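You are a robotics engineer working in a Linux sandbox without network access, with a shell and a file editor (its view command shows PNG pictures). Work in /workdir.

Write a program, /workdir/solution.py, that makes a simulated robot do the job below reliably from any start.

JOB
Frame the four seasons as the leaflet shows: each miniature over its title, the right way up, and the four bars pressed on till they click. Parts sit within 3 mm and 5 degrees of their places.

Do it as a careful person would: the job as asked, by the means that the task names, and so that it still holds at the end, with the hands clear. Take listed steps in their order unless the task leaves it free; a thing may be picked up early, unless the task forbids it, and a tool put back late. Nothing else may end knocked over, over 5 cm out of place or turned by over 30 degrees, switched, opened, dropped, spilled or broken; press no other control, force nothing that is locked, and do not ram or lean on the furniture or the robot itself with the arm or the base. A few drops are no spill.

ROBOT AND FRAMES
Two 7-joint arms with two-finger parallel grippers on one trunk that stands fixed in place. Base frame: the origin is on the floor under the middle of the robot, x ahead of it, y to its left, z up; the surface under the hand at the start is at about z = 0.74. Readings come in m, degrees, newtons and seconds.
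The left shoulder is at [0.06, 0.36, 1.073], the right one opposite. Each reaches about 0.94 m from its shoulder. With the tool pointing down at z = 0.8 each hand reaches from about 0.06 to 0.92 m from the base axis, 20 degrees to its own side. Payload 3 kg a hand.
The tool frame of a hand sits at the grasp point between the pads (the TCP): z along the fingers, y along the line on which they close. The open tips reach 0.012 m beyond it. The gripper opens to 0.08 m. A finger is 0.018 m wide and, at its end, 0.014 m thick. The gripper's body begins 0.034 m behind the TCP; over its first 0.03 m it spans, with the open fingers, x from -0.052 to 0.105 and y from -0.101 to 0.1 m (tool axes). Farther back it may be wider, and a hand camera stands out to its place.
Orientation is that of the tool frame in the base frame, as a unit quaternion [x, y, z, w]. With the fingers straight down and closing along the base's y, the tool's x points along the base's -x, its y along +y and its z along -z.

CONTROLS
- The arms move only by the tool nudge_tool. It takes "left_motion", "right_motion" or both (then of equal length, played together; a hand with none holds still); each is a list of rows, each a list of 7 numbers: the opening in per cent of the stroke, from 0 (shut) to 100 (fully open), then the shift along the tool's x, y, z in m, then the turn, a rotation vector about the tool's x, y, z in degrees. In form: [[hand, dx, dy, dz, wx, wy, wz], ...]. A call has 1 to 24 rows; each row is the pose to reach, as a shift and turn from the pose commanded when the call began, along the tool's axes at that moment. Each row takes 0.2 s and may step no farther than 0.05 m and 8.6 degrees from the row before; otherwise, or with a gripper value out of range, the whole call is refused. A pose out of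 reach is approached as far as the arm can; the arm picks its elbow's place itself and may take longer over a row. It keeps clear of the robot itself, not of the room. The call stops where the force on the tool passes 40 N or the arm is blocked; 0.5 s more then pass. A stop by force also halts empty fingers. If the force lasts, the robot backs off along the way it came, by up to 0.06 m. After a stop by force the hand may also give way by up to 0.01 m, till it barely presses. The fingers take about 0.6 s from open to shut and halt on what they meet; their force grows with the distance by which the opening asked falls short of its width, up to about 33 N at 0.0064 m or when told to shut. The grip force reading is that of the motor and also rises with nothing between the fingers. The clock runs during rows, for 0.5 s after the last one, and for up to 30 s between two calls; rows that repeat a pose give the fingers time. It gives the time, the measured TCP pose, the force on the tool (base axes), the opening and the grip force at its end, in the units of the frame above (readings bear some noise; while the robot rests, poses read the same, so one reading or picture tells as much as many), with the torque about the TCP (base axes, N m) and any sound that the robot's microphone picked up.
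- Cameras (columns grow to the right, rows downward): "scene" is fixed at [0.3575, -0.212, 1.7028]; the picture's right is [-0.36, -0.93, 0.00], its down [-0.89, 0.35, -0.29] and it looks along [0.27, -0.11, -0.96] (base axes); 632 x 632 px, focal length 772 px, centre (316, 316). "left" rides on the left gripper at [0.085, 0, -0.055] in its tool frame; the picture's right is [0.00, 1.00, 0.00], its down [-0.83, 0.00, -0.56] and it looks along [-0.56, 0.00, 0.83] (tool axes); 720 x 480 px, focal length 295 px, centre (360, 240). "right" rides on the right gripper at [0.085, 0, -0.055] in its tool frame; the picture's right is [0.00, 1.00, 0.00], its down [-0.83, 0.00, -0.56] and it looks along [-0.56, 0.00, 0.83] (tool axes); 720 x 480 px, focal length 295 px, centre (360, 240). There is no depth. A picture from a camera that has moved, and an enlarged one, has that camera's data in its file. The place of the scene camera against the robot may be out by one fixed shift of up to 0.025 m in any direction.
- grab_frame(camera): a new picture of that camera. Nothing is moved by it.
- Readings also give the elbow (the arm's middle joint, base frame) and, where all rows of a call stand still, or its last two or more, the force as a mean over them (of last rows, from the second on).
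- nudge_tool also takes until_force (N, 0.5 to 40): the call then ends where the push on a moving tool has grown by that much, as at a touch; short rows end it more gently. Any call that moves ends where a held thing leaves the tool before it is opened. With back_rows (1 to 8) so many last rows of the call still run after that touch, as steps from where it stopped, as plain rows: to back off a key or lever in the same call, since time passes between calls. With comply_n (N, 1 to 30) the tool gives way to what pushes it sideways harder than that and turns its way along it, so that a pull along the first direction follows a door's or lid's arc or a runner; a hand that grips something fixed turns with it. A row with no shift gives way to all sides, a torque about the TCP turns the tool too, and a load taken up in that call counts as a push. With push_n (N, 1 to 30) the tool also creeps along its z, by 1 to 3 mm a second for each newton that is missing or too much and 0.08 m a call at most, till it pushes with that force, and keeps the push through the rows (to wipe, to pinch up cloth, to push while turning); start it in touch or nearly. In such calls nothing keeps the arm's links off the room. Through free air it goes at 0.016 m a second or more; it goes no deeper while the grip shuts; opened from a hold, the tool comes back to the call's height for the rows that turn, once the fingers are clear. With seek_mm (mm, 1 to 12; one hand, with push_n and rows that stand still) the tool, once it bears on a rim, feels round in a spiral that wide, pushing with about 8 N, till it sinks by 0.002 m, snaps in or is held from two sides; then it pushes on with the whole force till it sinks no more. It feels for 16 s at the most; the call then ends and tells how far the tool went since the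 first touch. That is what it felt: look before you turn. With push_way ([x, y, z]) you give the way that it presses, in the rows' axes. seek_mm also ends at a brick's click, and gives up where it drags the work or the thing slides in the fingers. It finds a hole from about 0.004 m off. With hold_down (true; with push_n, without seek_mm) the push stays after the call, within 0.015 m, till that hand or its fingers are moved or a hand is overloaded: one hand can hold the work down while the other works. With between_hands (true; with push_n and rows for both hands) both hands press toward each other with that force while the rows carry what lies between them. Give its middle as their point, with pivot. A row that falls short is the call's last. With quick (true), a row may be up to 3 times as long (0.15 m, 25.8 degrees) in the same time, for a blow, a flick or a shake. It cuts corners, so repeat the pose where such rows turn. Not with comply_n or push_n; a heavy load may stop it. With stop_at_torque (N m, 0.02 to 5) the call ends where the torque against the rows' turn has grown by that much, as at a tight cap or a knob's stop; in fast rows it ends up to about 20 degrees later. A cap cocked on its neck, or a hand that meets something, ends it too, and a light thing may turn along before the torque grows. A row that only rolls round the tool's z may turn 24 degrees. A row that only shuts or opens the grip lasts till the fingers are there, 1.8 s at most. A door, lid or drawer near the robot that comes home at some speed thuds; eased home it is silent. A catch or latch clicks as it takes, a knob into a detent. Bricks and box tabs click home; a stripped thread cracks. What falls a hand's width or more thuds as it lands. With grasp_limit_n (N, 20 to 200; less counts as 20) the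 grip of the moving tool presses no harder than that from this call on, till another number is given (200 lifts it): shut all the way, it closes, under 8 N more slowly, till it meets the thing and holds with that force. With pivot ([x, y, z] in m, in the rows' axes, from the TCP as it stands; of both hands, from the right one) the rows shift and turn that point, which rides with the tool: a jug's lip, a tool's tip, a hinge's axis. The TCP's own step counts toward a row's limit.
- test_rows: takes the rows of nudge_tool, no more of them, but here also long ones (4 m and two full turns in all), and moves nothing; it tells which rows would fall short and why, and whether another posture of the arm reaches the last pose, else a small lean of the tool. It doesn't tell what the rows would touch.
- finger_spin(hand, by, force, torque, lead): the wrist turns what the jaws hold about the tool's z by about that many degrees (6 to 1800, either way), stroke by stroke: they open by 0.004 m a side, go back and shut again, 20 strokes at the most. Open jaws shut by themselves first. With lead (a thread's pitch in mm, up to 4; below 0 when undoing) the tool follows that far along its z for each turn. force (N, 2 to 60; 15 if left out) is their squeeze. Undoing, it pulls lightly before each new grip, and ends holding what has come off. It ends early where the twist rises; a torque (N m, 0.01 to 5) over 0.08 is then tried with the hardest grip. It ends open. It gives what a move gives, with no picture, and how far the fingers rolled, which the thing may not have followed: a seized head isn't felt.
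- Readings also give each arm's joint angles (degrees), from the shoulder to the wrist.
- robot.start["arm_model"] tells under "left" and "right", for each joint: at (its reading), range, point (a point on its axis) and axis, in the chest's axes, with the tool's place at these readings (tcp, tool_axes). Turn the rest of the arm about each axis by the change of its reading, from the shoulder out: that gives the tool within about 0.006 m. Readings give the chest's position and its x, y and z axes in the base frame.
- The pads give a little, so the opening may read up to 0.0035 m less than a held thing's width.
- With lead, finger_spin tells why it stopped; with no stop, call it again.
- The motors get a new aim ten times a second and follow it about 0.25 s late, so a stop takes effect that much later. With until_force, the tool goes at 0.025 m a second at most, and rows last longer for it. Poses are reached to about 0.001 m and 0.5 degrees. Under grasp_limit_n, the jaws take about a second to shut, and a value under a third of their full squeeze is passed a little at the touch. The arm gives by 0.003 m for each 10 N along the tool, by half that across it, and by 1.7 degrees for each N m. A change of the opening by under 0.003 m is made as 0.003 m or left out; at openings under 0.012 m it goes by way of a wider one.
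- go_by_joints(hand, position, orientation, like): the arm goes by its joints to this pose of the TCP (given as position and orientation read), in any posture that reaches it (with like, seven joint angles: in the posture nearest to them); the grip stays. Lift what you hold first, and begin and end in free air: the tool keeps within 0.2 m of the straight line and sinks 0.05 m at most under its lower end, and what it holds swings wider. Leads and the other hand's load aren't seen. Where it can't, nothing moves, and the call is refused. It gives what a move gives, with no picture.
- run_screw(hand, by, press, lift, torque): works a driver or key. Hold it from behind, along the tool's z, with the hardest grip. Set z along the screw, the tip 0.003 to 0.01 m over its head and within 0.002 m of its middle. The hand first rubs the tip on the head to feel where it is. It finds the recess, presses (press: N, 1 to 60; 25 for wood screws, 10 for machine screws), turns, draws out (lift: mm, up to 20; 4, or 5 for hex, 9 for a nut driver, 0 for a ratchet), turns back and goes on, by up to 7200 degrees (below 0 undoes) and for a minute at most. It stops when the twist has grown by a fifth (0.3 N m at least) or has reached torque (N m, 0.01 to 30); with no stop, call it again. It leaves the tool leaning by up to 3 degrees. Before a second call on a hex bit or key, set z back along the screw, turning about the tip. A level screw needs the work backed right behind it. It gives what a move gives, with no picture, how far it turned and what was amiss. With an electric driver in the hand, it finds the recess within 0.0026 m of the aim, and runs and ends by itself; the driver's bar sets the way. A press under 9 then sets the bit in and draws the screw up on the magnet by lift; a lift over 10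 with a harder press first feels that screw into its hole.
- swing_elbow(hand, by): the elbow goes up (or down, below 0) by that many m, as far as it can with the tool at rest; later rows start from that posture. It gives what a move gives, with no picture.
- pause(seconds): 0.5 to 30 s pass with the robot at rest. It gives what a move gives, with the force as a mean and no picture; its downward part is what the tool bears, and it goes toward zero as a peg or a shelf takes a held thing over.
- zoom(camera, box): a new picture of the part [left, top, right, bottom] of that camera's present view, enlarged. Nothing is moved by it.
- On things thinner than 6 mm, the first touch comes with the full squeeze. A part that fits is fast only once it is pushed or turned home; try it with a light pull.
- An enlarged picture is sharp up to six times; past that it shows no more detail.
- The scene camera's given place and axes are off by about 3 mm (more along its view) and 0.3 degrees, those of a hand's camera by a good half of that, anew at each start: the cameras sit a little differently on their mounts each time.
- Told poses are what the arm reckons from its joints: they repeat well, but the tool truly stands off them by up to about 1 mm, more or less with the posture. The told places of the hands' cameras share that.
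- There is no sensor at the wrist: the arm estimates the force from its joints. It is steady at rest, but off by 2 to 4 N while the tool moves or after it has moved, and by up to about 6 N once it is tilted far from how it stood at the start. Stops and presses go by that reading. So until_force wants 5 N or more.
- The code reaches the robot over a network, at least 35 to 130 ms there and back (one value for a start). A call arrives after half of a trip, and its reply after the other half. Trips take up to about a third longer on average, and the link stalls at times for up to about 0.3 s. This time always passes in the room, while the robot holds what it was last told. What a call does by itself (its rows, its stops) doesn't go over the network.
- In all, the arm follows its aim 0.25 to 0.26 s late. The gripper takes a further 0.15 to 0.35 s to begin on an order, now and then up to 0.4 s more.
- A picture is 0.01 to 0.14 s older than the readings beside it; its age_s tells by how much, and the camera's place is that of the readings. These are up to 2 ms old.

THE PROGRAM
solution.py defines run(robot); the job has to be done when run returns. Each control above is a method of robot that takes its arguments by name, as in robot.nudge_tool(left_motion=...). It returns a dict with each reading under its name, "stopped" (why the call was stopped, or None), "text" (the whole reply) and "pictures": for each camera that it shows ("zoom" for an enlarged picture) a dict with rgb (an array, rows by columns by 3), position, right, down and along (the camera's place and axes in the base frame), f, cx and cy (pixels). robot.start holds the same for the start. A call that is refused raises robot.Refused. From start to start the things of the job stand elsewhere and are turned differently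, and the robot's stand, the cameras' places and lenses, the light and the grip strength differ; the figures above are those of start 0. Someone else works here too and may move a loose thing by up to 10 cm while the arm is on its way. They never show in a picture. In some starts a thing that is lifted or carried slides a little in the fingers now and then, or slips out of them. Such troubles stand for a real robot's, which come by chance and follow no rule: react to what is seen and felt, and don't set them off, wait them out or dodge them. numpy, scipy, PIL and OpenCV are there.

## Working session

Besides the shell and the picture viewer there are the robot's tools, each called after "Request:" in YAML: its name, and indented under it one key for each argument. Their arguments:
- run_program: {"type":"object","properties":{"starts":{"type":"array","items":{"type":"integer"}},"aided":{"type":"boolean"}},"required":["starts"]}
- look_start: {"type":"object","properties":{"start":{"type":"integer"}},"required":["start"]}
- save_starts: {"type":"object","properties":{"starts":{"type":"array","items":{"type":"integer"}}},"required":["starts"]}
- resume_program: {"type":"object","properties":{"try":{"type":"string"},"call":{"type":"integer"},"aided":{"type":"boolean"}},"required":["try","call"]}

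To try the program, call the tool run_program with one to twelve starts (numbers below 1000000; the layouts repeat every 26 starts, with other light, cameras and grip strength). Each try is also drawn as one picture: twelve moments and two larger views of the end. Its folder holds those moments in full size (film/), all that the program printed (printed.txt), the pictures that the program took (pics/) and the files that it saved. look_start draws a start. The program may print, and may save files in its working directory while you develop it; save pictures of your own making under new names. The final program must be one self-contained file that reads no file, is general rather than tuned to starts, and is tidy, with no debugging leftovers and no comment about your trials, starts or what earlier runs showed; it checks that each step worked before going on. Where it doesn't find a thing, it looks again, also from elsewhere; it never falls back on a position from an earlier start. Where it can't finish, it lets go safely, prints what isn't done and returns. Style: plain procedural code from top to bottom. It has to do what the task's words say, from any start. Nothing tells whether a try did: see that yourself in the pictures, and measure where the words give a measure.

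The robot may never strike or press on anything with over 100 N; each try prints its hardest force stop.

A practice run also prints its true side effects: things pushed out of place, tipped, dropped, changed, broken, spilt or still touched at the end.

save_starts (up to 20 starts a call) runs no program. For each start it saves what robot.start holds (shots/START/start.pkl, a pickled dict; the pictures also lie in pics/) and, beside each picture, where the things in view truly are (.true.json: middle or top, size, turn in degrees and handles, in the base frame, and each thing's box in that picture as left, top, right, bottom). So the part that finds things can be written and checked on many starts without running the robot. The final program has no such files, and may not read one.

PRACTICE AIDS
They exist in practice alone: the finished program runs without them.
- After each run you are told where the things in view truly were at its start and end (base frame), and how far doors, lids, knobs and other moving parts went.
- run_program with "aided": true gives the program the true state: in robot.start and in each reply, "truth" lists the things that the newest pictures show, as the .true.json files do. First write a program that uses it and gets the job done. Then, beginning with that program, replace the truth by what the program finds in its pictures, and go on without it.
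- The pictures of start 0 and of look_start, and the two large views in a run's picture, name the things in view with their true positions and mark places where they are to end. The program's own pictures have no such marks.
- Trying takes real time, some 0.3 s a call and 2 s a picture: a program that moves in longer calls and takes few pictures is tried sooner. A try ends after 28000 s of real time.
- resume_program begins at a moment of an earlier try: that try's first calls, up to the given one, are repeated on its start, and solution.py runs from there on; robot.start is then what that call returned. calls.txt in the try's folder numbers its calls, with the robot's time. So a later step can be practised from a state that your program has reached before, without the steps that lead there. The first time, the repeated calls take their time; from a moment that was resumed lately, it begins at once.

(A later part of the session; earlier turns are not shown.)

```bash
cd /workdir; sed -n 140,195p dev/src/p2.py; echo ------; sed -n 1,300p dev/src/p3.py
```

```text
        for _ in range(3):
            near = np.flatnonzero(abs(np.cross(points - middle, along)[:, 2]) < 0.0025)
            near = near[np.argsort((points[near] - middle) @ along)]
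            steps = (points[near] - middle) @ along
            runs = np.r_[0, np.cumsum(np.diff(steps) > 0.0045)]
            near = near[runs == runs[abs(steps).argmin()]]
            middle = np.average(points[near], axis=0, weights=weights[near])
            along = np.linalg.svd(points[near] - middle, full_matrices=False)[2][0]
        steps = (points[near] - middle) @ along
        middle = middle + along * (steps.min() + steps.max()) / 2
        if all(np.linalg.norm(middle - other[0]) > 0.008 for other in stripes):
            stripes.append((middle, np.degrees(np.arctan2(along[1], along[0])), np.ptp(steps)))
    return stripes


def find_limits(plan, board):
    """The y of the wall and of the leaflet's side, the x of its foot and of the table's front; the bare table."""
    warmth = cv2.GaussianBlur(plan.tones[..., 1], (0, 0), 1)
    on_board = local(board, plan.points)
    middle_strip = (abs(on_board[..., 0]) < 0.005) & (abs(on_board[..., 1]) < 0.06) & plan.seen
    table = np.quantile(warmth[plan.seen], 0.25)
    bare = (warmth < table + 0.4 * (np.median(warmth[middle_strip]) - table)) & plan.seen
    _, labels, stats, _ = cv2.connectedComponentsWithStats(bare.astype(np.uint8))
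    bare = labels == 1 + stats[1:, cv2.CC_STAT_AREA].argmax()
    x, y = plan.points[..., 0], plan.points[..., 1]
    wall = np.median(np.where(bare, y, np.inf).min(0)[bare.sum(0) > 0.2 / plan.cell])
    across = (y[:, 0] > wall + 0.18) & (y[:, 0] < wall + 0.50)
    foot = np.quantile(np.where(bare, x, -np.inf).max(1)[across], 0.7) - LEAFLET_LIP
    side = y[bare & (x > foot + 0.02) & (y < wall + 0.18)].max(initial=wall)
    front = np.median(np.where(bare, x, np.inf).min(1)[across])
    return wall, side, foot, front, bare


# ---------------------------------------------------------------- measuring things exactly

# When an edge is sought, by the sine of the angle under which the side below it is seen.
ALWAYS, SIDE_HIDDEN, SIDE_SEEN = (-1, 1), (-1, 0.01), (0.01, 1)
SIDE_GLIMPSED, SIDE_SHOWN = (0.01, 0.5), (0.12, 1)
BEVEL_HIDDEN, BEVEL_SHOWN = (-1, -0.65), (-0.65, 1)

# How the colour changes outward across an edge.
ANY_CHANGE, LESS_BLUE, LESS_WARM = (0, 0, 0), (0, 0, -1), (-0.7, 0, 0.7)
LESS_GOLD, LESS_BROWN = (-0.7, -0.7, 0), (-0.4, 0, 1.2)

# How far a pose may be off its guess: shifts, then turns.
LYING_FLAT = (0.01, 0.01, 0.0005, 0.2, 0.2, 5)
NEARLY_FLAT = (0.01, 0.01, 0.003, 1, 1, 5)
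PROPPED_MINIATURE = (0.02, 0.02, 0.02, 15, 15, 10)
PROPPED_BAR = (0.01, 0.005, 0.002, 0.3, 1.5, 3)
TRIANGULATED = (0.005, 0.0005, 0.0005, 0.3, 0.3, 0.3)
LEANING_BAR = (0.0001, 0.0005, 0.0005, 8, 0.3, 0.3)
HELD_SQUARE = (0.005, 0.002, 0.004, 0.5, 4, 0.5)
IN_SEAT = (0.0006, 0.0006, 0.00001, 0.01, 0.01, 0.5)

# The sizes of detail, in mm, by which a painting is first found and then located exactly.
COARSE, FINE = (0.7, 5), (0.5, 1.5)
------
# ---------------------------------------------------------------- room for the hand

def hand_pose(stance):
    """The hand's pose for a stance: x, y, z, then yaw, pitch and roll from straight down."""
    pose = shift(*stance[:3])
    pose[:3, :3] = Rotation.from_euler("ZYX", stance[3:], degrees=True).as_matrix()
    return pose @ DOWN


def bearing(point):
    return np.degrees(np.arctan2(point[1] - SHOULDER[1], point[0] - SHOULDER[0]))


def stance_of(pose):
    yaw, pitch, roll = Rotation.from_matrix((pose @ DOWN)[:3, :3]).as_euler("ZYX", degrees=True)
    return np.r_[pose[:3, 3], wrapped(yaw, bearing(pose[:3, 3]) + np.mean(YAW_RANGE) - 180), pitch, roll]


def wrist_of(pose):
    axis = pose[:3, 2]
    flange = pose[:3, 3] - 0.207 * axis
    return flange + 0.088 * unit(np.cross(axis, np.cross(SHOULDER - flange, axis)))


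def stretch(pose):
    return np.linalg.norm(wrist_of(pose) - SHOULDER)


def bend(pose):
    """The angle between forearm and hand; where it is small, the elbow swings about wildly."""
    way = wrist_of(pose) - SHOULDER
    length, level = np.linalg.norm(way), np.hypot(*way[:2])
    at_wrist = np.arccos(min((length ** 2 + FOREARM ** 2 - UPPER_ARM ** 2) / (2 * length * FOREARM), 1))
    outward = np.arctan2(pose[:2, 2] @ way[:2] / level, -pose[2, 2])
    return 90 - FOREARM_KINK - np.degrees(at_wrist - np.arctan2(way[2], level) + outward)


def in_reach(pose):
    yaw = stance_of(pose)[3] - bearing(pose[:3, 3])
    return REACH[0] < stretch(pose) < REACH[1] and YAW_RANGE[0] < yaw < YAW_RANGE[1] and bend(pose) > LEAST_BEND


def skin(box, face):
    """The box's corners and a grid of points on one of its level faces (1: low z, 2: high z)."""
    pose, low, high = box
    xs, ys = (np.linspace(low[k], high[k], int((high[k] - low[k]) / 0.008) + 2) for k in (0, 1))
    return np.vstack([corners(box), placed(pose, list(itertools.product(xs, ys, [box[face][2]])))])


@functools.cache
def hand_skin(opening):
    return np.vstack([skin(box, 2) for box in hand_boxes(np.eye(4), opening)])


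@functools.cache
def underside(kind):
    points = skin(block(np.eye(4), SIZE[kind]), 1)
    return points[points[:, 2] == 0]


def seat_pose(world, seat):
    return world.board @ seat_on_board(seat)


def seat_error(world, seat, pose):
    """The part's pose as seen from its seat; a bar may lie either way round."""
    error = between(seat_pose(world, seat), pose)
    if SEATS[seat][0] not in SEASONS and error[0, 0] < 0:
        error = error @ turn(z=180)
    return untwist(error)


def lies_in_seat(world, seat, pose):
    return (abs(seat_error(world, seat, pose)) < (0.0025, 0.0025, 0.0035, 3, 3, 3)).all()


def free_seats(world, kind=None):
    return [seat for seat, (wanted, *_) in enumerate(SEATS)
            if seat not in world.filled and UPRIGHT.get(kind, kind) in (None, wanted)]


def seated_boxes(world):
    return [block(seat_pose(world, seat), SIZE[SEATS[seat][0]]) for seat in world.filled]


def loose_boxes(world, apart_from=None):
    return [block(part.pose, SIZE[part.kind]) for part in world.loose if part is not apart_from]


def board_boxes(world):
    pegs = [block(world.board @ shift(x, y), (0.006, 0.006, PEG_TOP)) for x, y in PEGS]
    return [block(world.board, BOARD), block(world.board, MAT)] + pegs + seated_boxes(world)


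def room(world, pose, points, boxes):
    """The least gap of points that ride on the hand from table, wall, leaflet and the boxes."""
    points = placed(pose, points)
    x, y, height = (points - (0, 0, world.table)).T
    lean = np.radians(LEAFLET_LEAN)
    gaps = [height.min(), y.min() - world.wall - 0.006, wrist_of(pose)[1] - world.wall - 0.11,
            np.maximum((world.foot - x) * np.cos(lean) + height * np.sin(lean), world.side - y).min()]
    low = points[height < 0.065]
    return min(gaps + [gap_to(box, low).min() for box in boxes if len(low)])


def clutter_gap(world, points):
    """The least gap of the points from things that are no part of the kit."""
    aside = world.clutter.query(points[:, :2], distance_upper_bound=0.05)[0]
    return min(np.maximum(aside, points[:, 2] - world.table - CLUTTER_HEIGHT).min(), 0.05)


# ---------------------------------------------------------------- room for the elbow

def arm_model(start):
    """The right arm in the base frame: joint readings and ranges, their axes, and the hand's pose."""
    model, chest = start["arm_model"]["right"], shift(*start["chest position"])
    chest[:3, :3] = np.transpose(start["chest axes"])
    hand = shift(*model["tcp"])
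    hand[:3, :3] = Rotation.from_matrix(np.transpose(model["tool_axes"])).as_matrix()
    axes = np.array(model["axis"]) @ chest[:3, :3].T
    return Record(at=np.array(model["at"]), range=np.transpose(model["range"]), hand=chest @ hand,
                  points=placed(chest, model["point"]), axes=axes / np.linalg.norm(axes, axis=1, keepdims=True))


def arm_at(arm, joints):
    """The hand's pose at these joint angles, a point on each joint's axis, and the axes."""
    turns = Rotation.from_rotvec(arm.axes * (joints - arm.at)[:, None], degrees=True).as_matrix()
    link, points, axes = np.eye(4), [], []
    for point, axis, rotation in zip(arm.points, arm.axes, turns):
        points.append(placed(link, point))
        axes.append(link[:3, :3] @ axis)
        step = shift(*point - rotation @ point)
        step[:3, :3] = rotation
        link = link @ step
    return link @ arm.hand, np.array(points), np.array(axes)


def joints_for(arm, joints, pose, swing=0.0):
    """The joint angles that reach the pose by the least change, with the third one swung by so much."""
    for wish in (swing, 0, 0, 0):
        hand, points, axes = arm_at(arm, joints)
        slopes = np.vstack([np.cross(axes, hand[:3, 3] - points).T, axes.T])
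        inverse = slopes.T @ np.linalg.inv(slopes @ slopes.T + 1e-5 * np.eye(6))
        error = np.r_[(pose - hand)[:3, 3], Rotation.from_matrix(pose[:3, :3] @ hand[:3, :3].T).as_rotvec()]
        idle = (np.eye(7) - inverse @ slopes)[2]
        change = np.degrees(inverse @ error) + idle * wish / max(idle[2], 0.1)
        joints = np.clip(joints + change * min(1, 15 / (abs(change).max() + 1e-9)), *arm.range)
    return joints


def swing_wanted(joints):
    """How far the third joint is from where it holds the elbow a little inward of the arm's plane."""
    return -np.clip(1.5 * joints[1], 0, 35) - joints[2]


def elbow_room(world, joints):
    _, points, axes = arm_at(world.arm, joints)
    return points[3, 1] - world.wall - np.dot(ELBOW_SIZE, (abs(axes[3, 1]), np.hypot(*axes[3, ::2])))


def steady_rows(world, poses):
    """How many of the poses the arm can pass before its elbow strays or nears the wall."""
    joints = world.joints
    for count, pose in enumerate(poses):
        joints = joints_for(world.arm, joints, pose)
        if abs(swing_wanted(joints)) > 32 or elbow_room(world, joints) < 0.04:
            return count
    return len(poses)


# ---------------------------------------------------------------- moving

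def pose_in(reply, hand):
    pose = shift(*reply[hand + "_position"])
    pose[:3, :3] = Rotation.from_quat(reply[hand + "_orientation"]).as_matrix()
    return pose


def rows_for(start, poses, opening):
    return [[100 * opening / STROKE, *untwist(between(start, pose)).tolist()] for pose in poses]


def send(world, poses, **options):
    """Moves the right hand through the poses and keeps track of where it is."""
    reply = world.robot.nudge_tool(right_motion=rows_for(world.hand, poses, world.opening), **options)
    world.hand = pose_in(reply, "right") if reply["stopped"] else poses[-1]
    world.joints, world.width = np.array(reply["right_joint angles"]), reply["right_gripper_width"]
    world.clicked |= any(sound in reply["text"] for sound in ("snap", "click"))
    return reply


def tuck_elbow(world):
    """Swings the elbow back to its safe place, in short moves so that the hand stays where it is."""
    orientation = Rotation.from_matrix(world.hand[:3, :3]).as_quat().tolist()
    for _ in range(8):
        joints = world.joints
        for _ in range(3):
            joints = joints_for(world.arm, joints, world.hand, np.clip(0.8 * swing_wanted(joints), -6, 6))
        if abs(joints[2] - world.joints[2]) < 3:
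            return
        try:
            reply = world.robot.go_by_joints(hand="right", position=world.hand[:3, 3].tolist(),
                                             orientation=orientation, like=joints.tolist())
        except world.robot.Refused:
            return
        world.joints = np.array(reply["right_joint angles"])
        if reply["stopped"]:
            world.hand = pose_in(reply, "right")
            raise Trouble(f"the elbow was stopped: {reply['stopped']}")


def shares(change, step):
    """How much of a shift and turn is made by each row, easing in and out."""
    count = max(np.linalg.norm(change[:3]) / step, np.linalg.norm(change[3:]) / 6.8)
    speeds = np.r_[0.5, np.ones(int(count)), 0.5]
    return np.cumsum(speeds) / speeds.sum() if count > 0.005 else []


def sweep(stances, step):
    """Poses along straight legs between the stances."""
    return [hand_pose(start + (end - start) * share)
            for start, end in zip(stances, stances[1:]) for share in shares(end - start, step)]


def follow(world, stances, step, free_height=np.inf):
    """Moves through the stances and comes to rest; nothing is meant to be touched on the way.

    The elbow drifts as the hand moves. Above the free height it is tucked back whenever need be.
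    """
    poses = sweep(stances, step) + [hand_pose(stances[-1])] * 3
    while poses:
        rows = poses[:24]
        if world.hand[2, 3] > free_height and steady_rows(world, rows) < len(rows):
            tuck_elbow(world)
        steady = steady_rows(world, rows)
        stops = [count + 1 for count, pose in enumerate(rows) if pose[2, 3] > free_height]
        if stops and steady < len(rows):
            rows = rows[:max([stops[0]] + [count for count in stops if count <= steady])]
        reply, poses = send(world, rows), poses[len(rows):]
        if reply["stopped"]:
            raise Trouble(f"a move was stopped: {reply['stopped']}")
    if np.linalg.norm(reply["right_position"] - stances[-1][:3]) > 0.008:
        world.hand = pose_in(reply, "right")
        raise Trouble("the hand fell short of its place")


def move(world, goal, step=0.01):
    follow(world, [stance_of(world.hand), stance_of(goal)], step)


def touch(world, goal, force=7):
    """Goes slowly straight to the goal or until the hand meets something; tells whether it did."""
    poses = sweep([stance_of(world.hand), stance_of(goal)], 0.002)[-22:]
    return bool(send(world, poses + [goal] * 2, until_force=force)["stopped"])


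def set_opening(world, opening):
    world.opening = min(opening, STROKE)
    send(world, [world.hand] * 4)


def legs(start, end, height):
    """Ways between two stances, no lower than the height: straight, or turning the hand at some spot."""
    first, last = (np.r_[stance[:2], max(stance[2], height), stance[3:]] for stance in (start, end))
    yield [first, last]
    for lean, spot in itertools.product((1, 0), (first[:2], last[:2], (first[:2] + last[:2]) / 2, *TURNING_SPOTS)):
        yaws = np.clip([first[3], last[3]], *(bearing(spot) + np.array(YAW_RANGE)))
        yield [first, *(np.r_[spot, s[2], yaw, lean * s[4:]] for s, yaw in zip((first, last), yaws)), last]


def travel(world, goal):
    """Takes the hand, and what it holds, to the goal by the lowest route that keeps clear."""
    start, end = stance_of(world.hand), stance_of(goal)
    points, boxes = hand_skin(world.width), loose_boxes(world, world.held)
    if world.board is not None:
        boxes += board_boxes(world)
    heights = (0.10, 0.16)
    if world.held:
        points = np.vstack([points, placed(world.grip, underside(world.held.kind))])
        heights = (0.042, 0.052, 0.07, 0.10)
    drop = max(pose[2, 3] - placed(pose, points)[:, 2].min() for pose in (world.hand, goal))
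    least_bend = min(EASY_BEND, bend(world.hand), bend(goal)) - 3
    routes = []
    for height, leg in ((height, leg) for height in heights for leg in legs(start, end, world.table + drop + height)):
        poses = sweep(leg, 0.02) + [hand_pose(leg[-1])]
        gaps = np.array([min(room(world, pose, points, boxes), clutter_gap(world, placed(pose, points)))
                         for pose in poses])
        cost = (40 * np.maximum(0.011 - gaps, 0).sum() + 100 * max(max(map(stretch, poses)) - REACH[1], 0)
                + 0.03 * max(least_bend - min(map(bend, poses)), 0))
        routes.append((cost + 3 * height + 0.001 * len(poses), leg, height))
        if cost == 0:
            break
    _, leg, height = min(routes, key=lambda route: route[0])
    follow(world, [start, *leg, end], 0.025 if world.held else 0.04, world.table + drop + height - 0.002)


def move_left(world, goal, opening, step=0.03):
    """Moves the left hand straight to the goal; gives its opening there."""
    change = untwist(between(world.left, goal))
    poses = [world.left @ twist(change * share) for share in shares(change, step)] + [goal] * 4
```

```bash
cd /workdir; sed -n 300,580p dev/src/p3.py
```

```text
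    poses = [world.left @ twist(change * share) for share in shares(change, step)] + [goal] * 4
    while poses:
        rows, poses = poses[:24], poses[24:]
        reply = world.robot.nudge_tool(left_motion=rows_for(world.left, rows, opening))
        world.left = pose_in(reply, "left") if reply["stopped"] else rows[-1]
        if reply["stopped"]:
            raise Trouble(f"the left hand was stopped: {reply['stopped']}")
    return reply["left_gripper_width"]


# ---------------------------------------------------------------- looking

def look(world, box=None):
    """A picture from the right hand, with the corrected pose of its camera."""
    if box is None:
        picture = world.robot.grab_frame(camera="right")["pictures"]["right"]
    else:
        picture = world.robot.zoom(camera="right", box=[int(value) for value in box])["pictures"]["zoom"]
    view = make_view(picture, [])
    world.hand = view.told @ np.linalg.inv(LENS)
    view.screen, view.camera = hand_boxes(world.hand, world.width), view.told @ world.mount
    return view


def look_at(world, box):
    """An enlarged picture of the box."""
    pixels = project(world.frame, world.hand @ LENS @ world.mount, corners(box))
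    size = np.array(world.frame.rgb.shape[1::-1])
    low = np.clip(pixels.min(0) - 25, 0, size - (180, 120))
    return look(world, [*low, *np.clip(pixels.max(0) + 25, low + (180, 120), size)])


def go_to_see(world, target, distance, yaw, pitch):
    """Brings the target into the clear part of the picture; tells whether the hand could go there."""
    pose = hand_pose([0, 0, 0, yaw, pitch, 0])
    pose[:3, 3] = target - pose[:3, :3] @ (LENS[:3, 3] + distance * CLEAR_SIGHT)
    possible = in_reach(pose) and bend(pose) > EASY_BEND and room(world, pose, hand_skin(STROKE), []) > 0.01
    if possible:
        travel(world, pose)
    return possible


def fit_part(world, view, part, guess, propped, reach=0.004):
    """The part's pose near the guess, and the quality of the fit."""
    if part.kind in SEASONS:
        return fit_face(view, world.faces.get(part.kind, part.face), guess, np.eye(4),
                        PROPPED_MINIATURE if propped else LYING_FLAT)
    boxes = [] if propped else loose_boxes(world, part) + seated_boxes(world)
    return fit_bar(view, part.kind, guess, np.eye(4), PROPPED_BAR if propped else LYING_FLAT, boxes, reach)


def fit_board(world, view, guess, reach):
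    boxes = seated_boxes(world) + loose_boxes(world, world.held)
    if world.held:
        boxes.append(block(world.hand @ world.grip, SIZE[world.held.kind] + (0.004, 0.002, 0)))
    boxes = [(pose, low, high - (0, 0, 0.0015)) for pose, low, high in boxes]
    return fit(view, board_marks(world.filled), guess, (0.01, 0.01, 0.002, 0.2, 0.2, 3), boxes, reach)


def find_board(world, view):
    plan = plan_view(view, view.camera, AREA, world.table + MAT[2], 0.003)
    score, middle, yaw = best_matches(plan, {"board": board_pattern(0.003, world.filled)}, 4, plan.seen)["board"]
    world.board = lying(*middle[:2], world.table, yaw)
    pose, quality = fit_board(world, view, world.board, 0.008)
    if score < 0.55 or quality < 0.6:
        raise Trouble("the backboard is not in sight")
    world.board = lying(*pose[:2, 3], world.table, yaw_of(pose))


def within_limits(world, plan, margin=0.0):
    """The cells of the plan that are seen and lie clear of the leaflet and the wall."""
    x, y = plan.points[..., 0], plan.points[..., 1]
    return plan.seen & (np.maximum(world.foot - x, world.side - y) > margin) & (y > world.wall + margin)


def missing(world, kind):
    """How many parts of this kind are neither seated nor known to lie loose."""
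    seats = free_seats(world, kind)
    return len(seats) and len(seats) - sum(free_seats(world, part.kind) == seats for part in world.loose)


def check_bars(world, view):
    """Strikes off bars that no longer show in their seats."""
    for seat in list(world.filled):
        if SEATS[seat][0] not in SEASONS and lacks_stripe(view, SEATS[seat][0], seat_pose(world, seat)):
            del world.filled[seat]


def check_windows(world, view):
    """Strikes off miniatures that no longer show in their windows, and takes up those that newly do."""
    for seat, kind in enumerate(SEASONS):
        face = skin(block(seat_pose(world, seat), SIZE[kind]), 2)
        if kind in world.faces and hidden(view.camera[:3, 3], face, loose_boxes(world)).mean() < 0.1:
            pose, quality = fit_face(view, world.faces[kind], seat_pose(world, seat), np.eye(4), LYING_FLAT)
            if quality < 0.6 or not lies_in_seat(world, seat, pose):
                world.filled.pop(seat, None)
            elif seat not in world.filled:
                yield Record(kind=kind, pose=pose, face=None, sure=True, propped=False)


def seek_miniature(world, view, kind):
    """Searches round the place where a miniature was last seen; it may have fallen onto something."""
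    steps = sorted(itertools.product(np.arange(-2, 3) * 0.06, repeat=2), key=np.linalg.norm)
    for step in steps:
        point = np.r_[world.last_seen[kind][:2, 3] + step, world.table + 0.012]
        if in_picture(view, project(view, view.camera, point)):
            pose, quality = seek_face(view, world.faces[kind], point)
            if quality > 0.75 and -0.02 < pose[2, 3] - world.table < 0.06:
                yield Record(kind=kind, pose=pose, face=None, sure=False, propped=True)
                return


def sight_miniatures(world, view):
    """The miniatures that are not yet seated; only those that lie flat on the table are sure."""
    patterns = {kind: miniature_pattern(kind, 0.0025) for kind in SEASONS if missing(world, kind)}
    plan = plan_view(view, view.camera, AREA, world.table + SIZE[SEASONS[0]][2], 0.0025)
    for kind, (score, middle, yaw) in best_matches(plan, patterns, 8, within_limits(world, plan)).items():
        guess = lying(*middle[:2], world.table, yaw)
        if kind in world.faces:
            pose, quality = fit_face(view, world.faces[kind], guess, np.eye(4), LYING_FLAT)
            sure = quality > 0.75 and gap_to(block(world.board, BOARD), pose[:3, 3]) > 0.02
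        else:
            pose, quality = fit(view, part_marks(kind), guess, LYING_FLAT, [], 0.004)
            sure = score > 0.7 and quality > 0.3
        if sure:
            pose = lying(*pose[:2, 3], world.table, yaw_of(pose))
            yield Record(kind=kind, pose=pose, face=face_picture(view, view.rgb, pose), sure=True, propped=False)
        elif kind in world.faces:
            yield from seek_miniature(world, view, kind)


def sight_bars(world, view):
    """The stripes that may belong to loose bars, as if these lay flat on the table."""
    plan = plan_view(view, view.camera, AREA, world.table + SIZE["long bar"][2], 0.001)
    seated = [block(seat_pose(world, seat) @ shift(z=SIZE[SEATS[seat][0]][2]), SIZE[SEATS[seat][0]] * (1, 0.5, 0.01))
              for seat in world.filled if SEATS[seat][0] not in SEASONS]
    for middle, yaw, length in find_stripes(plan, within_limits(world, plan, 0.008)):
        for kind in BARS:
            if -0.013 < length - SIZE[kind][0] < 0.025 and not hidden(view.camera[:3, 3], middle[None], seated)[0]:
                guess = lying(*middle[:2], world.table, yaw)
                pose, quality = fit_bar(view, kind, guess, np.eye(4), LYING_FLAT, [], 0.002)
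                sure = quality > 0.72 and gap_to(block(world.board, BOARD), placed(guess, underside(kind))).min() > 0
                pose = lying(*pose[:2, 3], world.table, yaw_of(pose)) if sure else guess
                yield Record(kind=kind, pose=pose, sure=sure, propped=False)


def sight_fallen_bars(world, view):
    """Brown strips that may be missing bars on their sides or tops, as if these lay flat on the table."""
    patterns = {bar: strip_pattern(f"fallen {bar}", 0.002) for bar in BARS if missing(world, bar)}
    if not patterns:
        return
    plan = plan_view(view, view.camera, AREA, world.table + SIZE["fallen long bar"][2], 0.002)
    brown = within_limits(world, plan)
    brightness, warmth, greenness = (plan.tones[brown] - np.median(plan.tones[brown], axis=0)).T
    known = hidden(view.camera[:3, 3], plan.points[brown], seated_boxes(world) + loose_boxes(world), 0.001)
    brown[brown] = (brightness < 0.2) & (warmth > 0.2) & (greenness < 0.04) & ~known
    for _ in range(3):
        plan.tones = np.float32(brown)
        bar, (score, middle, yaw) = max(best_matches(plan, patterns, 2, brown).items(), key=lambda match: match[1][0])
        if score < 0.6:
            return
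        guess = lying(*middle[:2], world.table, yaw)
        kind = f"upturned {bar}" if shows_holes(view, bar, guess) else f"fallen {bar}"
        pose, quality = fit_bar(view, kind, guess, np.eye(4), LYING_FLAT, [], 0.004)
        brown &= gap_to(block(guess, SIZE[kind]), plan.points) > 0.008
        yield Record(kind=kind, pose=pose if quality > 0.6 else guess, sure=False, propped=False)


def stripe_ends(kind, pose):
    length, _, height = SIZE[kind]
    return placed(pose, [(-length / 2, 0, height), (length / 2, 0, height)])


def bar_between(kind, first, last):
    """The pose of a bar whose stripe runs through the two points."""
    x, y, z = last - first
    return (shift(*(first + last) / 2) @ turn(z=np.degrees(np.arctan2(y, x)))
            @ turn(y=-np.degrees(np.arctan2(z, np.hypot(x, y)))) @ shift(z=-SIZE[kind][2]))


def sight_plane(part, eye):
    """The downward normal of the plane through the eye and the bar's stripe."""
    normal = unit(np.cross(*stripe_ends(part.kind, part.pose) - eye))
    return normal if normal[2] < 0 else -normal


def triangulate(world, first, view, part):
    """A bar's pose from where its stripe was seen in the first view and is seen in this one; with its quality."""
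    eye, near = first.camera[:3, 3], view.camera[:3, 3]
    ends, normal = stripe_ends(part.kind, part.pose), sight_plane(part, eye)
    guesses = [bar_between(part.kind, *ends + (eye - ends) * np.array(lifts)[:, None] / (eye - ends)[:, 2:])
               for lifts in itertools.product(np.arange(0, 0.045, 0.01), repeat=2)]
    pose, _ = max((fit_part(world, view, part, guess, True) for guess in guesses), key=lambda result: result[1])
    rays = stripe_ends(part.kind, pose) - near
    pose = bar_between(part.kind, *near + rays * ((eye - near) @ normal / (rays @ normal))[:, None])
    pose, quality = fit_bar(view, part.kind, pose, np.eye(4), TRIANGULATED, [], 0.001)
    return (pose, quality) if quality > 0.55 else fit_lean(first, view, part.kind, pose)


def inspect(world, part, first):
    """Looks closely at a part, seen in the first view, that may lie on something; tells whether it is there."""
    eye = first.camera[:3, 3]
    if part.kind in SEASONS:
        way, slant, distance, good = -part.pose[:3, 2], 30, 0.15, 0.75
    else:
        way, slant, distance, good = unit(unit(part.pose[:3, 3] - eye) + 0.6 * sight_plane(part, eye)), 0, 0.2, 0.55
    angles = itertools.product(yaw_of(part.pose) + np.arange(0, 360, 45), (15, 0, -15, -30))
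    angles = sorted(angles, key=lambda pair: abs(
        angle_between(way, hand_pose([0, 0, 0, *pair, 0])[:3, :3] @ CLEAR_SIGHT) - slant) + abs(pair[1]) / 5)
    if any(go_to_see(world, part.pose[:3, 3] + (0, 0, 0.025), distance, *pair) for pair in angles[:14]):
        view = look(world)
        pose, quality = (fit_part(world, view, part, part.pose, True) if part.kind in SEASONS
                         else triangulate(world, first, view, part))
        heights = placed(pose, underside(part.kind))[:, 2] - world.table
        if quality > good and -0.008 < heights.min() < 0.045:
            raised = heights.max() > 0.007
            if raised or not part.sure:
                part.pose = pose if raised else lying(*pose[:2, 3], world.table, yaw_of(pose))
            part.propped = raised and not any(lies_in_seat(world, seat, pose) for seat in free_seats(world, part.kind))
            return True
    return part.sure


def survey(world, overview, suspect=None):
    """Finds the board, the loose parts, the limits of the table and what else stands on it.

    Doubtful parts, and those of the suspect kind, get a second look from close by.
    """
    set_opening(world, STROKE)
    travel(world, hand_pose(overview))
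    view = look(world, OVERVIEW_BOX)
    world.loose = []
    find_board(world, view)
    check_bars(world, view)
    plan = plan_view(view, view.camera, AREA, world.table, 0.002)
    world.wall, world.side, world.foot, world.front, bare = find_limits(plan, world.board)
    for sight in (sight_bars, sight_fallen_bars, check_windows, sight_miniatures):
        for part in sorted(sight(world, view), key=lambda part: not part.sure):
            if missing(world, part.kind):
                if part.sure and part.kind != suspect or inspect(world, part, view):
                    world.loose.append(part)
                    world.last_seen[part.kind] = part.pose
    points = plan.points[~bare & within_limits(world, plan, 0.01)]
    points = points[points[:, 0] > world.front + 0.01]
    known = hidden(view.camera[:3, 3], points, board_boxes(world) + loose_boxes(world), 0.008)
    world.clutter = cKDTree(points[~known, :2])


def calibrate(world):
    """Finds how the camera truly sits on the hand, and the table's height, from views of the board."""
    views, edges, boxes = [], [], loose_boxes(world)
    for yaw, pitch in CALIBRATION_VIEWS:
        if go_to_see(world, world.board[:3, 3], 0.27, bearing(world.board[:3, 3]) + yaw, pitch):
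            view = look_at(world, block(world.board, BOARD))
            seen, quality = fit(view, board_marks({}), world.board, (0.01, 0.01, 0.01, 1, 1, 2),
                                boxes, 0.008)
            if quality > 0.7:
                views.append(view)
                edges.append(find_edges(view, board_marks({}), seen, boxes, 0.0007))
    if len(views) < 4:
        raise Trouble("too few good views of the backboard")

    def errors(values):
        mount, board, *wobbles = map(twist, values.reshape(-1, 6))
        return np.concatenate([misses(view, view.told @ mount @ wobble, world.board @ board, found)
                               for view, wobble, found in zip(views, wobbles, edges)])

    spread = np.ravel([(0.003, 0.003, 0.005, 0.2, 0.2, 0.2), (0.01, 0.01, 0.001, 0.01, 0.01, 2)]
                      + [(0.0003, 0.0003, 0.0003, 0.04, 0.04, 0.04)] * len(views))
    values = np.zeros(len(spread))
    for tolerance in (30, 3):
        values = adjust(errors, values, spread, np.concatenate([trust_in(found) for found in edges]), tolerance)
    if np.quantile(abs(errors(values)), 0.85) > 2.5:
        raise Trouble("the views of the backboard do not agree")
    world.mount, world.table = twist(values[:6]), world.table + values[8]
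    world.calibrated = True
```

```bash
cd /workdir; cat dev/src/p4.py
```

```text
# ---------------------------------------------------------------- choosing a grip

def make_grasp(kind, side, along=0, skew=0, pitch=0, roll=0):
    """A grip: the hand's pose in the part's frame before and after the pads have squared the part."""
    length, width, height = SIZE[kind]
    depth = 0.009 if kind in SEASONS else 0.0095 if roll else 0.007
    middle, tool = turn(z=side) @ shift(-along, 0, height - depth / 2), DOWN @ shift(z=depth / 2 - TIP)
    span = length if side % 180 else width
    slant, tilt = np.radians(abs(skew)), np.radians(abs(roll))
    opening = span / np.cos(slant) + 0.022 * np.tan(slant) + depth * np.sin(tilt) + 0.010
    return Record(pose=middle @ turn(z=skew) @ turn(y=pitch) @ turn(x=roll) @ tool,
                  squared=middle @ turn(y=pitch) @ tool, span=span, opening=round(opening, 3),
                  cost=abs(pitch) + 2 * abs(roll) + 2 * abs(skew) + 400 * abs(along) + 0.1 * (side % 180))


def upright_grasps(kind):
    """Grips that can set the part into its seat, with its near end in the camera's view."""
    if kind in SEASONS:
        choices = itertools.product((0, 90, 180, 270), (0, -0.008, 0.008))
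    else:
        choices = itertools.product((0, 180), (0.032, 0.045) if kind == "long bar" else (0, 0.015, 0.03))
    return [make_grasp(kind, *choice) for choice in choices]


def leaning_grasps(kind):
    if kind in SEASONS:
        choices = itertools.product((0, 90, 180, 270), (0, -0.01, 0.01), range(-24, 25, 6),
                                    range(-40, 41, 8), (0, -5, 5))
    else:
        choices = itertools.product((0, 180), (0, -0.02, 0.02, -0.04, 0.04), (0,),
                                    range(-30, 31, 10), range(-33, 34, 3))
    grasps = [make_grasp(kind, *choice) for choice in choices]
    return sorted((grasp for grasp in grasps if grasp.opening < STROKE + 0.005), key=lambda grasp: grasp.cost)


def hand_room(world, hand, opening, boxes):
    """The room that the hand has at this pose and on its approach; below 0 if out of reach."""
    poses = [hand, hand @ shift(z=-APPROACH)]
    if not all(in_reach(pose) for pose in poses):
        return -1.0
    return min(room(world, pose, hand_skin(min(opening, STROKE)), boxes) for pose in poses)


def direct_grasp(world, part, pose, seat):
    """The best upright grip that works both at this pose and at the seat, if there is one."""
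    others = loose_boxes(world, part)
    neighbours = seated_boxes(world) if part.kind in SEASONS else []
    rated = []
    for grasp in upright_grasps(part.kind):
        gap = hand_room(world, pose @ grasp.pose, grasp.opening, others + board_boxes(world)) - world.caution
        if gap > 0.002 and part.kind not in UPRIGHT:
            hand = seat_pose(world, seat) @ grasp.pose
            gap = min(gap, hand_room(world, hand, grasp.span + 0.006, others + neighbours))
        if gap > 0.002:
            crowding = clutter_gap(world, placed(pose @ grasp.pose, hand_skin(grasp.opening)))
            rated.append((grasp.cost - 8000 * min(gap, 0.005) - 1000 * min(crowding, 0.01), grasp))
    return min(rated, key=lambda rating: rating[0])[1] if rated else None


def leeway(world, part, pose):
    """How far the part, at this pose, would lie from other things and from the leaflet and the wall."""
    points = placed(pose, underside(part.kind))
    x, y, _ = points.T
    boxes = loose_boxes(world, part) + [block(world.board, BOARD)]
    return min(y.min() - world.wall, np.maximum(world.foot - x, world.side - y).min(), x.min() - world.front + 0.03,
               clutter_gap(world, points), *(gap_to(box, points).min() for box in boxes))


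def free_places(world, part):
    """Places on the bare table for the part, the nearest first."""
    places = []
    for x, y, spin in itertools.product(np.arange(world.front + 0.03, world.foot - 0.07, 0.025),
                                        np.arange(world.wall + 0.13, 0.1, 0.03), range(-180, 180, 45)):
        pose = lying(x, y, world.table, yaw_of(part.pose) + spin)
        if leeway(world, part, pose) > 0.027 and bend(pose @ DOWN) > EASY_BEND:
            places.append((np.linalg.norm(pose[:2, 3] - part.pose[:2, 3]) + abs(spin) / 1500, pose))
    return [pose for _, pose in sorted(places, key=lambda place: place[0])]


def possible_grasps(world, part, boxes):
    """The grips that can take the part where it lies, each with its room; the best first."""
    rated = []
    for grasp in leaning_grasps(part.kind):
        if len(rated) >= 12 and grasp.cost > min(rating[0] for rating in rated) + 50:
            break
        gap = hand_room(world, part.pose @ grasp.pose, grasp.opening, boxes)
        if gap > 0.001 + world.caution:
            rated.append((grasp.cost - 10000 * min(gap, 0.005), gap, grasp))
    return [(gap, grasp) for _, gap, grasp in sorted(rated, key=lambda rating: rating[0])[:12]]


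def detour(world, part, seat, away_from=None):
    """A grip that can take the part and a free place from which an upright grip will do, or None."""
    boxes = loose_boxes(world, part) + board_boxes(world)
    places = [place for place in free_places(world, part)
              if away_from is None or gap_to(block(place, SIZE[part.kind]), away_from[:3, 3]) > 0.10]
    for gap, grasp in possible_grasps(world, part, boxes):
        for place in places:
            hand = place @ grasp.squared
            if bend(hand) > EASY_BEND and hand_room(world, hand, grasp.span + 0.012, boxes) > min(gap, 0.003) - 0.0005:
                if direct_grasp(world, part, place, seat):
                    return grasp, place
    return None


def next_seat(world, kind=None):
    """The first free seat (for this kind) in the leaflet's order; of two for like bars, the nearer one."""
    seats = free_seats(world, kind or SEATS[free_seats(world)[0]][0])
    return min(seats, key=lambda seat: seat_pose(world, seat)[0, 3])


def way_for(world, part, seat):
    """A grip for the part and the free place that it has to go to first (or None); None if there is no way."""
    for _ in range(0 if part.propped else 1 if part.kind in SEASONS else 2):
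        grasp = direct_grasp(world, part, part.pose, seat)
        if grasp:
            return grasp, None
        if part.kind not in SEASONS:
            part.pose = part.pose @ turn(z=180)
    return detour(world, part, seat)


def next_move(world, seat):
    """The part to deal with, the grip for it (None: it cannot be taken) and where it has to go first.

    Parts that have fallen come first, then the one for this seat, then those that are in its way.
    """
    def distance(part, pose):
        return gap_to(block(part.pose, SIZE[part.kind]), pose[:3, 3])

    fallen = [part for part in world.loose if part.propped or part.kind in UPRIGHT]
    due = sorted((part for part in world.loose if seat in free_seats(world, part.kind)),
                 key=lambda part: np.linalg.norm(part.pose[:2, 3] - world.board[:2, 3]))
    ways = []
    for part in fallen + due:
        way = way_for(world, part, next_seat(world, part.kind))
        if way and (way[1] is None or part in fallen):
            return part, *way
        ways += [(part, *way)] if way else []
    if ways:
        return ways[0]
    if not due:
        raise Trouble(f"no {SEATS[seat][0]} is in sight")
    for part in sorted(world.loose, key=lambda part: distance(part, due[0].pose)):
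        if part is not due[0] and distance(part, due[0].pose) < 0.10:
            way = detour(world, part, next_seat(world, part.kind), away_from=due[0].pose)
            if way:
                return part, *way
    return due[0], None, None


def best_drag(world, part):
    """The shift that gains the part the most room, without bumping into anything on the way."""
    def gain(slide):
        gaps = [leeway(world, part, shift(*slide * share) @ part.pose) for share in np.linspace(0, 1, 9)]
        if min(gaps) < min(gaps[0], 0.004) - 0.0005:
            return -1.0
        x, y = part.pose[:2, 3] + slide
        return min(gaps[-1], 0.03) + 0.3 * (min(world.foot - x, 0.1) + min(y - world.wall, 0.1))

    slides = [length * np.array([np.cos(way), np.sin(way)])
              for length in (0.02, 0.04, 0.07) for way in np.radians(range(0, 360, 15))]
    return shift(*max(slides, key=gain))


def dragging_hand(world, part, slide):
    """The most upright pose of the shut hand that rests on the part and has room all along the slide."""
    boxes, tips = loose_boxes(world, part) + board_boxes(world), corners(block(shift(z=TIP), (0.018, 0.028, 0)))
    ridge = placed(part.pose, [(0, side * SIZE[part.kind][1] / 2, SIZE[part.kind][2]) for side in (-1, 1)])
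    top = ridge[ridge[:, 2] > ridge[:, 2].max() - 0.004].mean(0)
    angles = itertools.product(yaw_of(part.pose) + np.arange(0, 360, 15), range(-56, 57, 8), range(-40, 41, 8))
    for yaw, pitch, roll in sorted(angles, key=lambda angles: np.hypot(*angles[1:])):
        hand = hand_pose([0, 0, 0, yaw, pitch, roll])
        points = placed(hand, tips)
        hand[:3, 3] = top - points[points[:, 2] < points[:, 2].min() + 0.001].mean(0)
        if all(hand_room(world, pose, 0, boxes) > 0.003 for pose in (hand, slide @ hand)):
            return hand
    raise Trouble(f"there is no way to get at the {part.kind}")


# ---------------------------------------------------------------- taking and setting down

def measure_loose(world, part):
    """Measures the part close up; the first close look at a miniature also learns its painting."""
    view = look_at(world, block(part.pose, SIZE[part.kind]))
    pose, quality = fit_part(world, view, part, part.pose, part.propped, 0.008)
    if quality > 0.55 and part.kind in SEASONS and part.kind not in world.faces:
        boxes = loose_boxes(world, part) + seated_boxes(world)
        pose, quality = fit(view, bevel_marks(part.kind), pose, NEARLY_FLAT, boxes, 0.002)
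        if quality > 0.55:
            world.faces[part.kind] = face_picture(view, softened(view, pose), pose)
    if quality < 0.55 or np.linalg.norm((pose - part.pose)[:3, 3]) > 0.014:
        raise Trouble(f"the {part.kind} is no longer where it was")
    part.pose = pose


def measure_grip(world, exact=True):
    """Finds how the held part sits in the hand by now."""
    kind = world.held.kind
    if abs(world.width - world.span) > 0.005:
        raise Trouble(f"the {kind} is not between the fingers")
    view = look_at(world, block(world.hand @ world.grip, SIZE[kind]))
    if kind in SEASONS:
        starts = [(0, 0, z, 0, pitch, 0) for z in (0, 0.005) for pitch in (0, -10, 10)]
        frame, quality = fit_face(view, world.faces[kind], world.hand, world.grip, HELD_SQUARE, starts)
    else:
        frame, quality = None, 0
        for z, pitch in itertools.product((0, 0.004), (0, -3, 3, -6, 6)):
            if quality < 0.88:
                start = twist((0, 0, z, 0, pitch, 0))
                pose, rating = fit_bar(view, kind, world.hand, start @ world.grip, HELD_SQUARE, [], 0.002, exact)
                if rating > quality:
                    frame, quality = pose @ start, rating
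    if quality < 0.7:
        raise Trouble(f"the {kind} has shifted in the fingers")
    world.grip = between(world.hand, frame) @ world.grip


def hand_for(world, pose):
    """The hand's pose that brings the held part to this pose."""
    return pose @ np.linalg.inv(world.grip)


def take_hold(world, part, grasp):
    """Closes the fingers on the part. If they meet something on the way down, the next grip keeps more room."""
    world.handled, world.clicked = part.kind, False
    set_opening(world, grasp.opening)
    travel(world, part.pose @ grasp.pose @ shift(z=-APPROACH))
    measure_loose(world, part)
    move(world, part.pose @ grasp.pose @ shift(z=-0.016))
    if touch(world, part.pose @ grasp.pose):
        world.caution = min(world.caution + 0.002, 0.004)
        raise Trouble(f"the fingers met something at the {part.kind}")
    set_opening(world, grasp.span + 0.001)
    set_opening(world, 0)
    if not -0.005 < world.width - grasp.span < 0.012:
        raise Trouble(f"the {part.kind} is not between the fingers")
    world.held, world.span, world.grip, world.caution = part, grasp.span, np.linalg.inv(grasp.squared), 0.0


def pick(world, part, grasp):
    take_hold(world, part, grasp)
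    move(world, shift(z=0.012) @ world.hand, 0.005)
    measure_grip(world, exact=False)


def drag(world, part):
    """Draws a part that cannot be taken into the open, under the shut fingertips."""
    slide = best_drag(world, part)
    hand = dragging_hand(world, part, slide)
    world.handled = part.kind
    set_opening(world, 0)
    travel(world, hand @ shift(z=-APPROACH))
    move(world, shift(z=0.008) @ hand)
    if not touch(world, shift(z=-0.008) @ hand, 6):
        raise Trouble(f"the fingers missed the {part.kind}")
    move(world, slide @ shift(z=-0.0015) @ world.hand, 0.003)
    move(world, shift(z=0.01) @ world.hand)
    move(world, world.hand @ shift(z=-APPROACH))


def let_go(world, play):
    """Opens the fingers a little and draws the hand back along them."""
    set_opening(world, world.width + play)
    if world.held:
        world.last_seen[world.held.kind], world.held = world.hand @ world.grip, None
    move(world, world.hand @ shift(z=-APPROACH))


def set_aside(world, place):
    travel(world, hand_for(world, place @ shift(z=0.02)))
    with contextlib.suppress(Trouble):
        measure_grip(world, exact=False)
    move(world, hand_for(world, place @ shift(z=0.01)))
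    touch(world, hand_for(world, place @ shift(z=-0.002)), 5)
    world.held.pose = place
    let_go(world, 0.012)


def put_down(world):
    """Sets the held part down on the nearest free place."""
    world.held.pose = world.hand @ world.grip
    boxes = loose_boxes(world, world.held) + board_boxes(world)
    for place in free_places(world, world.held):
        if hand_room(world, hand_for(world, place), world.span + 0.012, boxes) > 0.001:
            return set_aside(world, place)
    raise Trouble(f"there is no free place for the {world.held.kind}")


def take_back(world, part, middle, chuck):
    """Lets the left hand roll the bar a quarter turn toward upright, and takes it with the right one."""
    rolled = UPRIGHT[part.kind] if "fallen" in part.kind else f"fallen {UPRIGHT[part.kind]}"
    for roll, kind in ((90, rolled), (-90, rolled), (0, part.kind)):
        move_left(world, chuck, 0)
        move_left(world, chuck @ turn(z=roll), 0)
        part.kind, part.pose, part.propped = kind, middle @ shift(z=-SIZE[kind][2] / 2), True
        with contextlib.suppress(Trouble):
            return take_hold(world, part, upright_grasps(kind)[0])
        set_opening(world, 0.04)
        move(world, middle @ DOWN @ shift(z=-0.06))
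    raise Trouble(f"the {part.kind} could not be taken from the left hand")


def roll_bar(world):
    """Hands the held bar end first to the left hand, and gets it back rolled by a quarter turn."""
    part, (length, width, height) = world.held, SIZE[world.held.kind]
    if world.grip[0, 0] > 0:
        world.grip = world.grip @ turn(z=180)
    travel(world, hand_for(world, lying(*HANDOVER)))
    measure_grip(world, exact=False)
    middle = world.hand @ world.grip @ shift(z=height / 2)
    chuck = middle @ shift(length / 2 - 0.008) @ turn(y=90) @ DOWN
    try:
        move_left(world, chuck @ shift(z=-0.06), 0.05)
        move_left(world, chuck, 0.05, 0.008)
        move_left(world, chuck, width + 0.004)
        if abs(move_left(world, chuck, 0) - width) > 0.005:
            raise Trouble(f"the left hand missed the {part.kind}")
        let_go(world, 0.015)
        take_back(world, part, middle, chuck)
    finally:
        move_left(world, world.left, 0.05)
        move_left(world, world.left @ shift(z=-0.06), 0.05)
        move_left(world, chuck @ shift(z=-0.08), 0.05)
        move_left(world, hand_pose(LEFT_REST), STROKE)
    measure_grip(world, exact=False)


def recover(world):
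    """After a trouble: sets down what the hand still holds and draws the hand back."""
    with contextlib.suppress(Trouble, world.robot.Refused):
        set_opening(world, world.opening)
        if world.held and world.width > 0.01:
            move(world, shift(z=0.012) @ world.hand, 0.005)
            return put_down(world)
    with contextlib.suppress(Trouble, world.robot.Refused):
        set_opening(world, world.opening)
        if world.held and world.width > 0.01:
            touch(world, shift(z=world.table + TIP - world.hand[2, 3]) @ world.hand, 5)
        let_go(world, 0.01)


# ---------------------------------------------------------------- seating

def measure_board(world):
    view = look(world)
    pose, quality = fit_board(world, view, world.board, 0.004)
    if quality < 0.55:
        raise Trouble("the backboard is no longer where it was")
    world.board = pose
    return view


def line_up(world, seat, height):
    """Hovers the held part over its seat until a fresh look shows it in line."""
    for _ in range(5):
        measure_board(world)
        measure_grip(world)
        error = seat_error(world, seat, world.hand @ world.grip) - (0, 0, height, 0, 0, 0)
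        if (abs(error) < (0.002, 0.002, 0.003, 1.5, 1.5, 1)).all():
            return
        move(world, hand_for(world, seat_pose(world, seat) @ shift(z=height)), 0.003)
    raise Trouble(f"the {world.held.kind} would not line up with its seat")


def lower(world, seat, height):
    """Brings the lined-up part down till it meets something; gives the widest gap left under it."""
    def over(gap, slide, dip):
        way = np.sign(world.grip[0, 0])
        return hand_for(world, seat_pose(world, seat) @ shift(way * slide, 0, gap) @ turn(y=way * dip))

    steps = END_FIRST if world.held.kind == "short bar" else ((height - 0.002, 0, 0),)
    follow(world, [stance_of(world.hand)] + [stance_of(over(*step)) for step in steps], 0.001)
    touch(world, over(-0.005, steps[-1][1], 0), 11)
    measure_grip(world)
    return placed(between(seat_pose(world, seat), world.hand @ world.grip), underside(world.held.kind))[:, 2].max()


def insert(world, seat):
    """Sets the held part into its window or onto its pegs and lets go of it."""
    part = world.held
    height = {"long bar": 0.015, "short bar": 0.031}.get(part.kind, 0.010)
    travel(world, hand_for(world, seat_pose(world, seat) @ shift(z=0.032)))
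    for _ in range(4):
        line_up(world, seat, height)
        if lower(world, seat, height) < (0.003 if part.kind in SEASONS else 0.006):
            part.pose = seat_pose(world, seat)
            return let_go(world, 0.005)
        move(world, hand_for(world, seat_pose(world, seat) @ shift(z=height)), 0.003)
    raise Trouble(f"the {part.kind} would not go into its seat")


def hover(world, seat):
    """Brings the empty hand to where it would be after letting go of the part in this seat."""
    hands = [seat_pose(world, seat) @ grasp.pose for grasp in upright_grasps(SEATS[seat][0])]
    best = max(hands, key=lambda hand: min(hand_room(world, hand, 0.03, []), 0.01))
    travel(world, best @ shift(z=-APPROACH))


def press_home(world, seat):
    """Presses a bar that sits on its pegs with the shut fingertips, until it clicks."""
    top = seat_pose(world, seat) @ shift(z=SIZE[SEATS[seat][0]][2])
    hand = top @ turn(z=180 * round(yaw_of(between(top, world.hand @ DOWN)) / 180)) @ DOWN @ shift(z=-TIP)
    set_opening(world, 0)
    for force, along in ((32, 0), (36, 0), (36, 0.02), (36, -0.02)):
        if not world.clicked:
            move(world, hand @ shift(along, 0, -0.007))
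            send(world, [world.hand @ shift(z=0.001 * row) for row in range(1, 25)], until_force=force)
            move(world, world.hand @ shift(z=-0.007))
    move(world, hand @ shift(z=-APPROACH))
    if not world.clicked:
        raise Trouble(f"the {SEATS[seat][0]} did not click")
    world.clicked = False


def finish(world, seat, part):
    """Checks from close by that the part lies in its seat, and presses a bar home."""
    view = measure_board(world)
    home = seat_pose(world, seat)
    pose, quality = fit_part(world, view, part, home, True)
    if quality < 0.6 or not lies_in_seat(world, seat, pose):
        raise Trouble(f"the {part.kind} does not lie right in its seat")
    if part.kind in SEASONS:
        home = fit(view, top_marks(shift(), part.kind, 0.003), home, IN_SEAT, [], 0.001)[0]
    else:
        press_home(world, seat)
    world.loose = [other for other in world.loose if other is not part]
    world.filled[seat] = between(world.board, home)


# ---------------------------------------------------------------- the job

def advance(world):
    """Seats the next part, or moves one part to where it is easier to take."""
    seat = next_seat(world)
    for part in [] if any(part.propped for part in world.loose) else world.loose:
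        if part.kind == SEATS[seat][0] and lies_in_seat(world, seat, part.pose):
            hover(world, seat)
            return finish(world, seat, part)
    part, grasp, place = next_move(world, seat)
    if grasp is None:
        return drag(world, part)
    pick(world, part, grasp)
    if place is not None:
        set_aside(world, place)
    elif part.kind in UPRIGHT:
        roll_bar(world)
        put_down(world)
    else:
        insert(world, seat)
        finish(world, seat, part)


def work(world):
    """Looks and advances in turn, until all is seated or no more headway is made."""
    setbacks = 0
    for _ in range(60):
        try:
            survey(world, OVERVIEWS[setbacks // 2 % len(OVERVIEWS)], world.handled if setbacks else None)
            if len(world.filled) == len(SEATS) or setbacks > 11:
                return
            if world.calibrated:
                advance(world)
            else:
                calibrate(world)
            setbacks = 0
        except (Trouble, world.robot.Refused) as trouble:
            print(f"Looking again: {trouble}.")
            setbacks += 1
            recover(world)


def run(robot):
    world = Record(robot=robot, arm=arm_model(robot.start), joints=np.array(robot.start["right_joint angles"]),
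                   hand=pose_in(robot.start, "right"), left=pose_in(robot.start, "left"), width=STROKE, opening=STROKE,
                   held=None, span=None, grip=None, handled=None, caution=0.0, clicked=False,
                   frame=make_view(robot.start["pictures"]["right"], []), mount=np.eye(4), calibrated=False,
                   table=TABLE_HEIGHT, wall=AREA[2], side=AREA[2], foot=AREA[1], front=AREA[0],
                   clutter=cKDTree(np.zeros((0, 2))), board=None, filled={}, loose=[], faces={}, last_seen={})
    with contextlib.suppress(Trouble):
        move_left(world, hand_pose(LEFT_REST), STROKE, 0.04)
    work(world)
    undone = [SEATS[seat][0] for seat in free_seats(world)]
    print(f"Not done: {', '.join(undone)}." if undone else "The four seasons are framed.")
```

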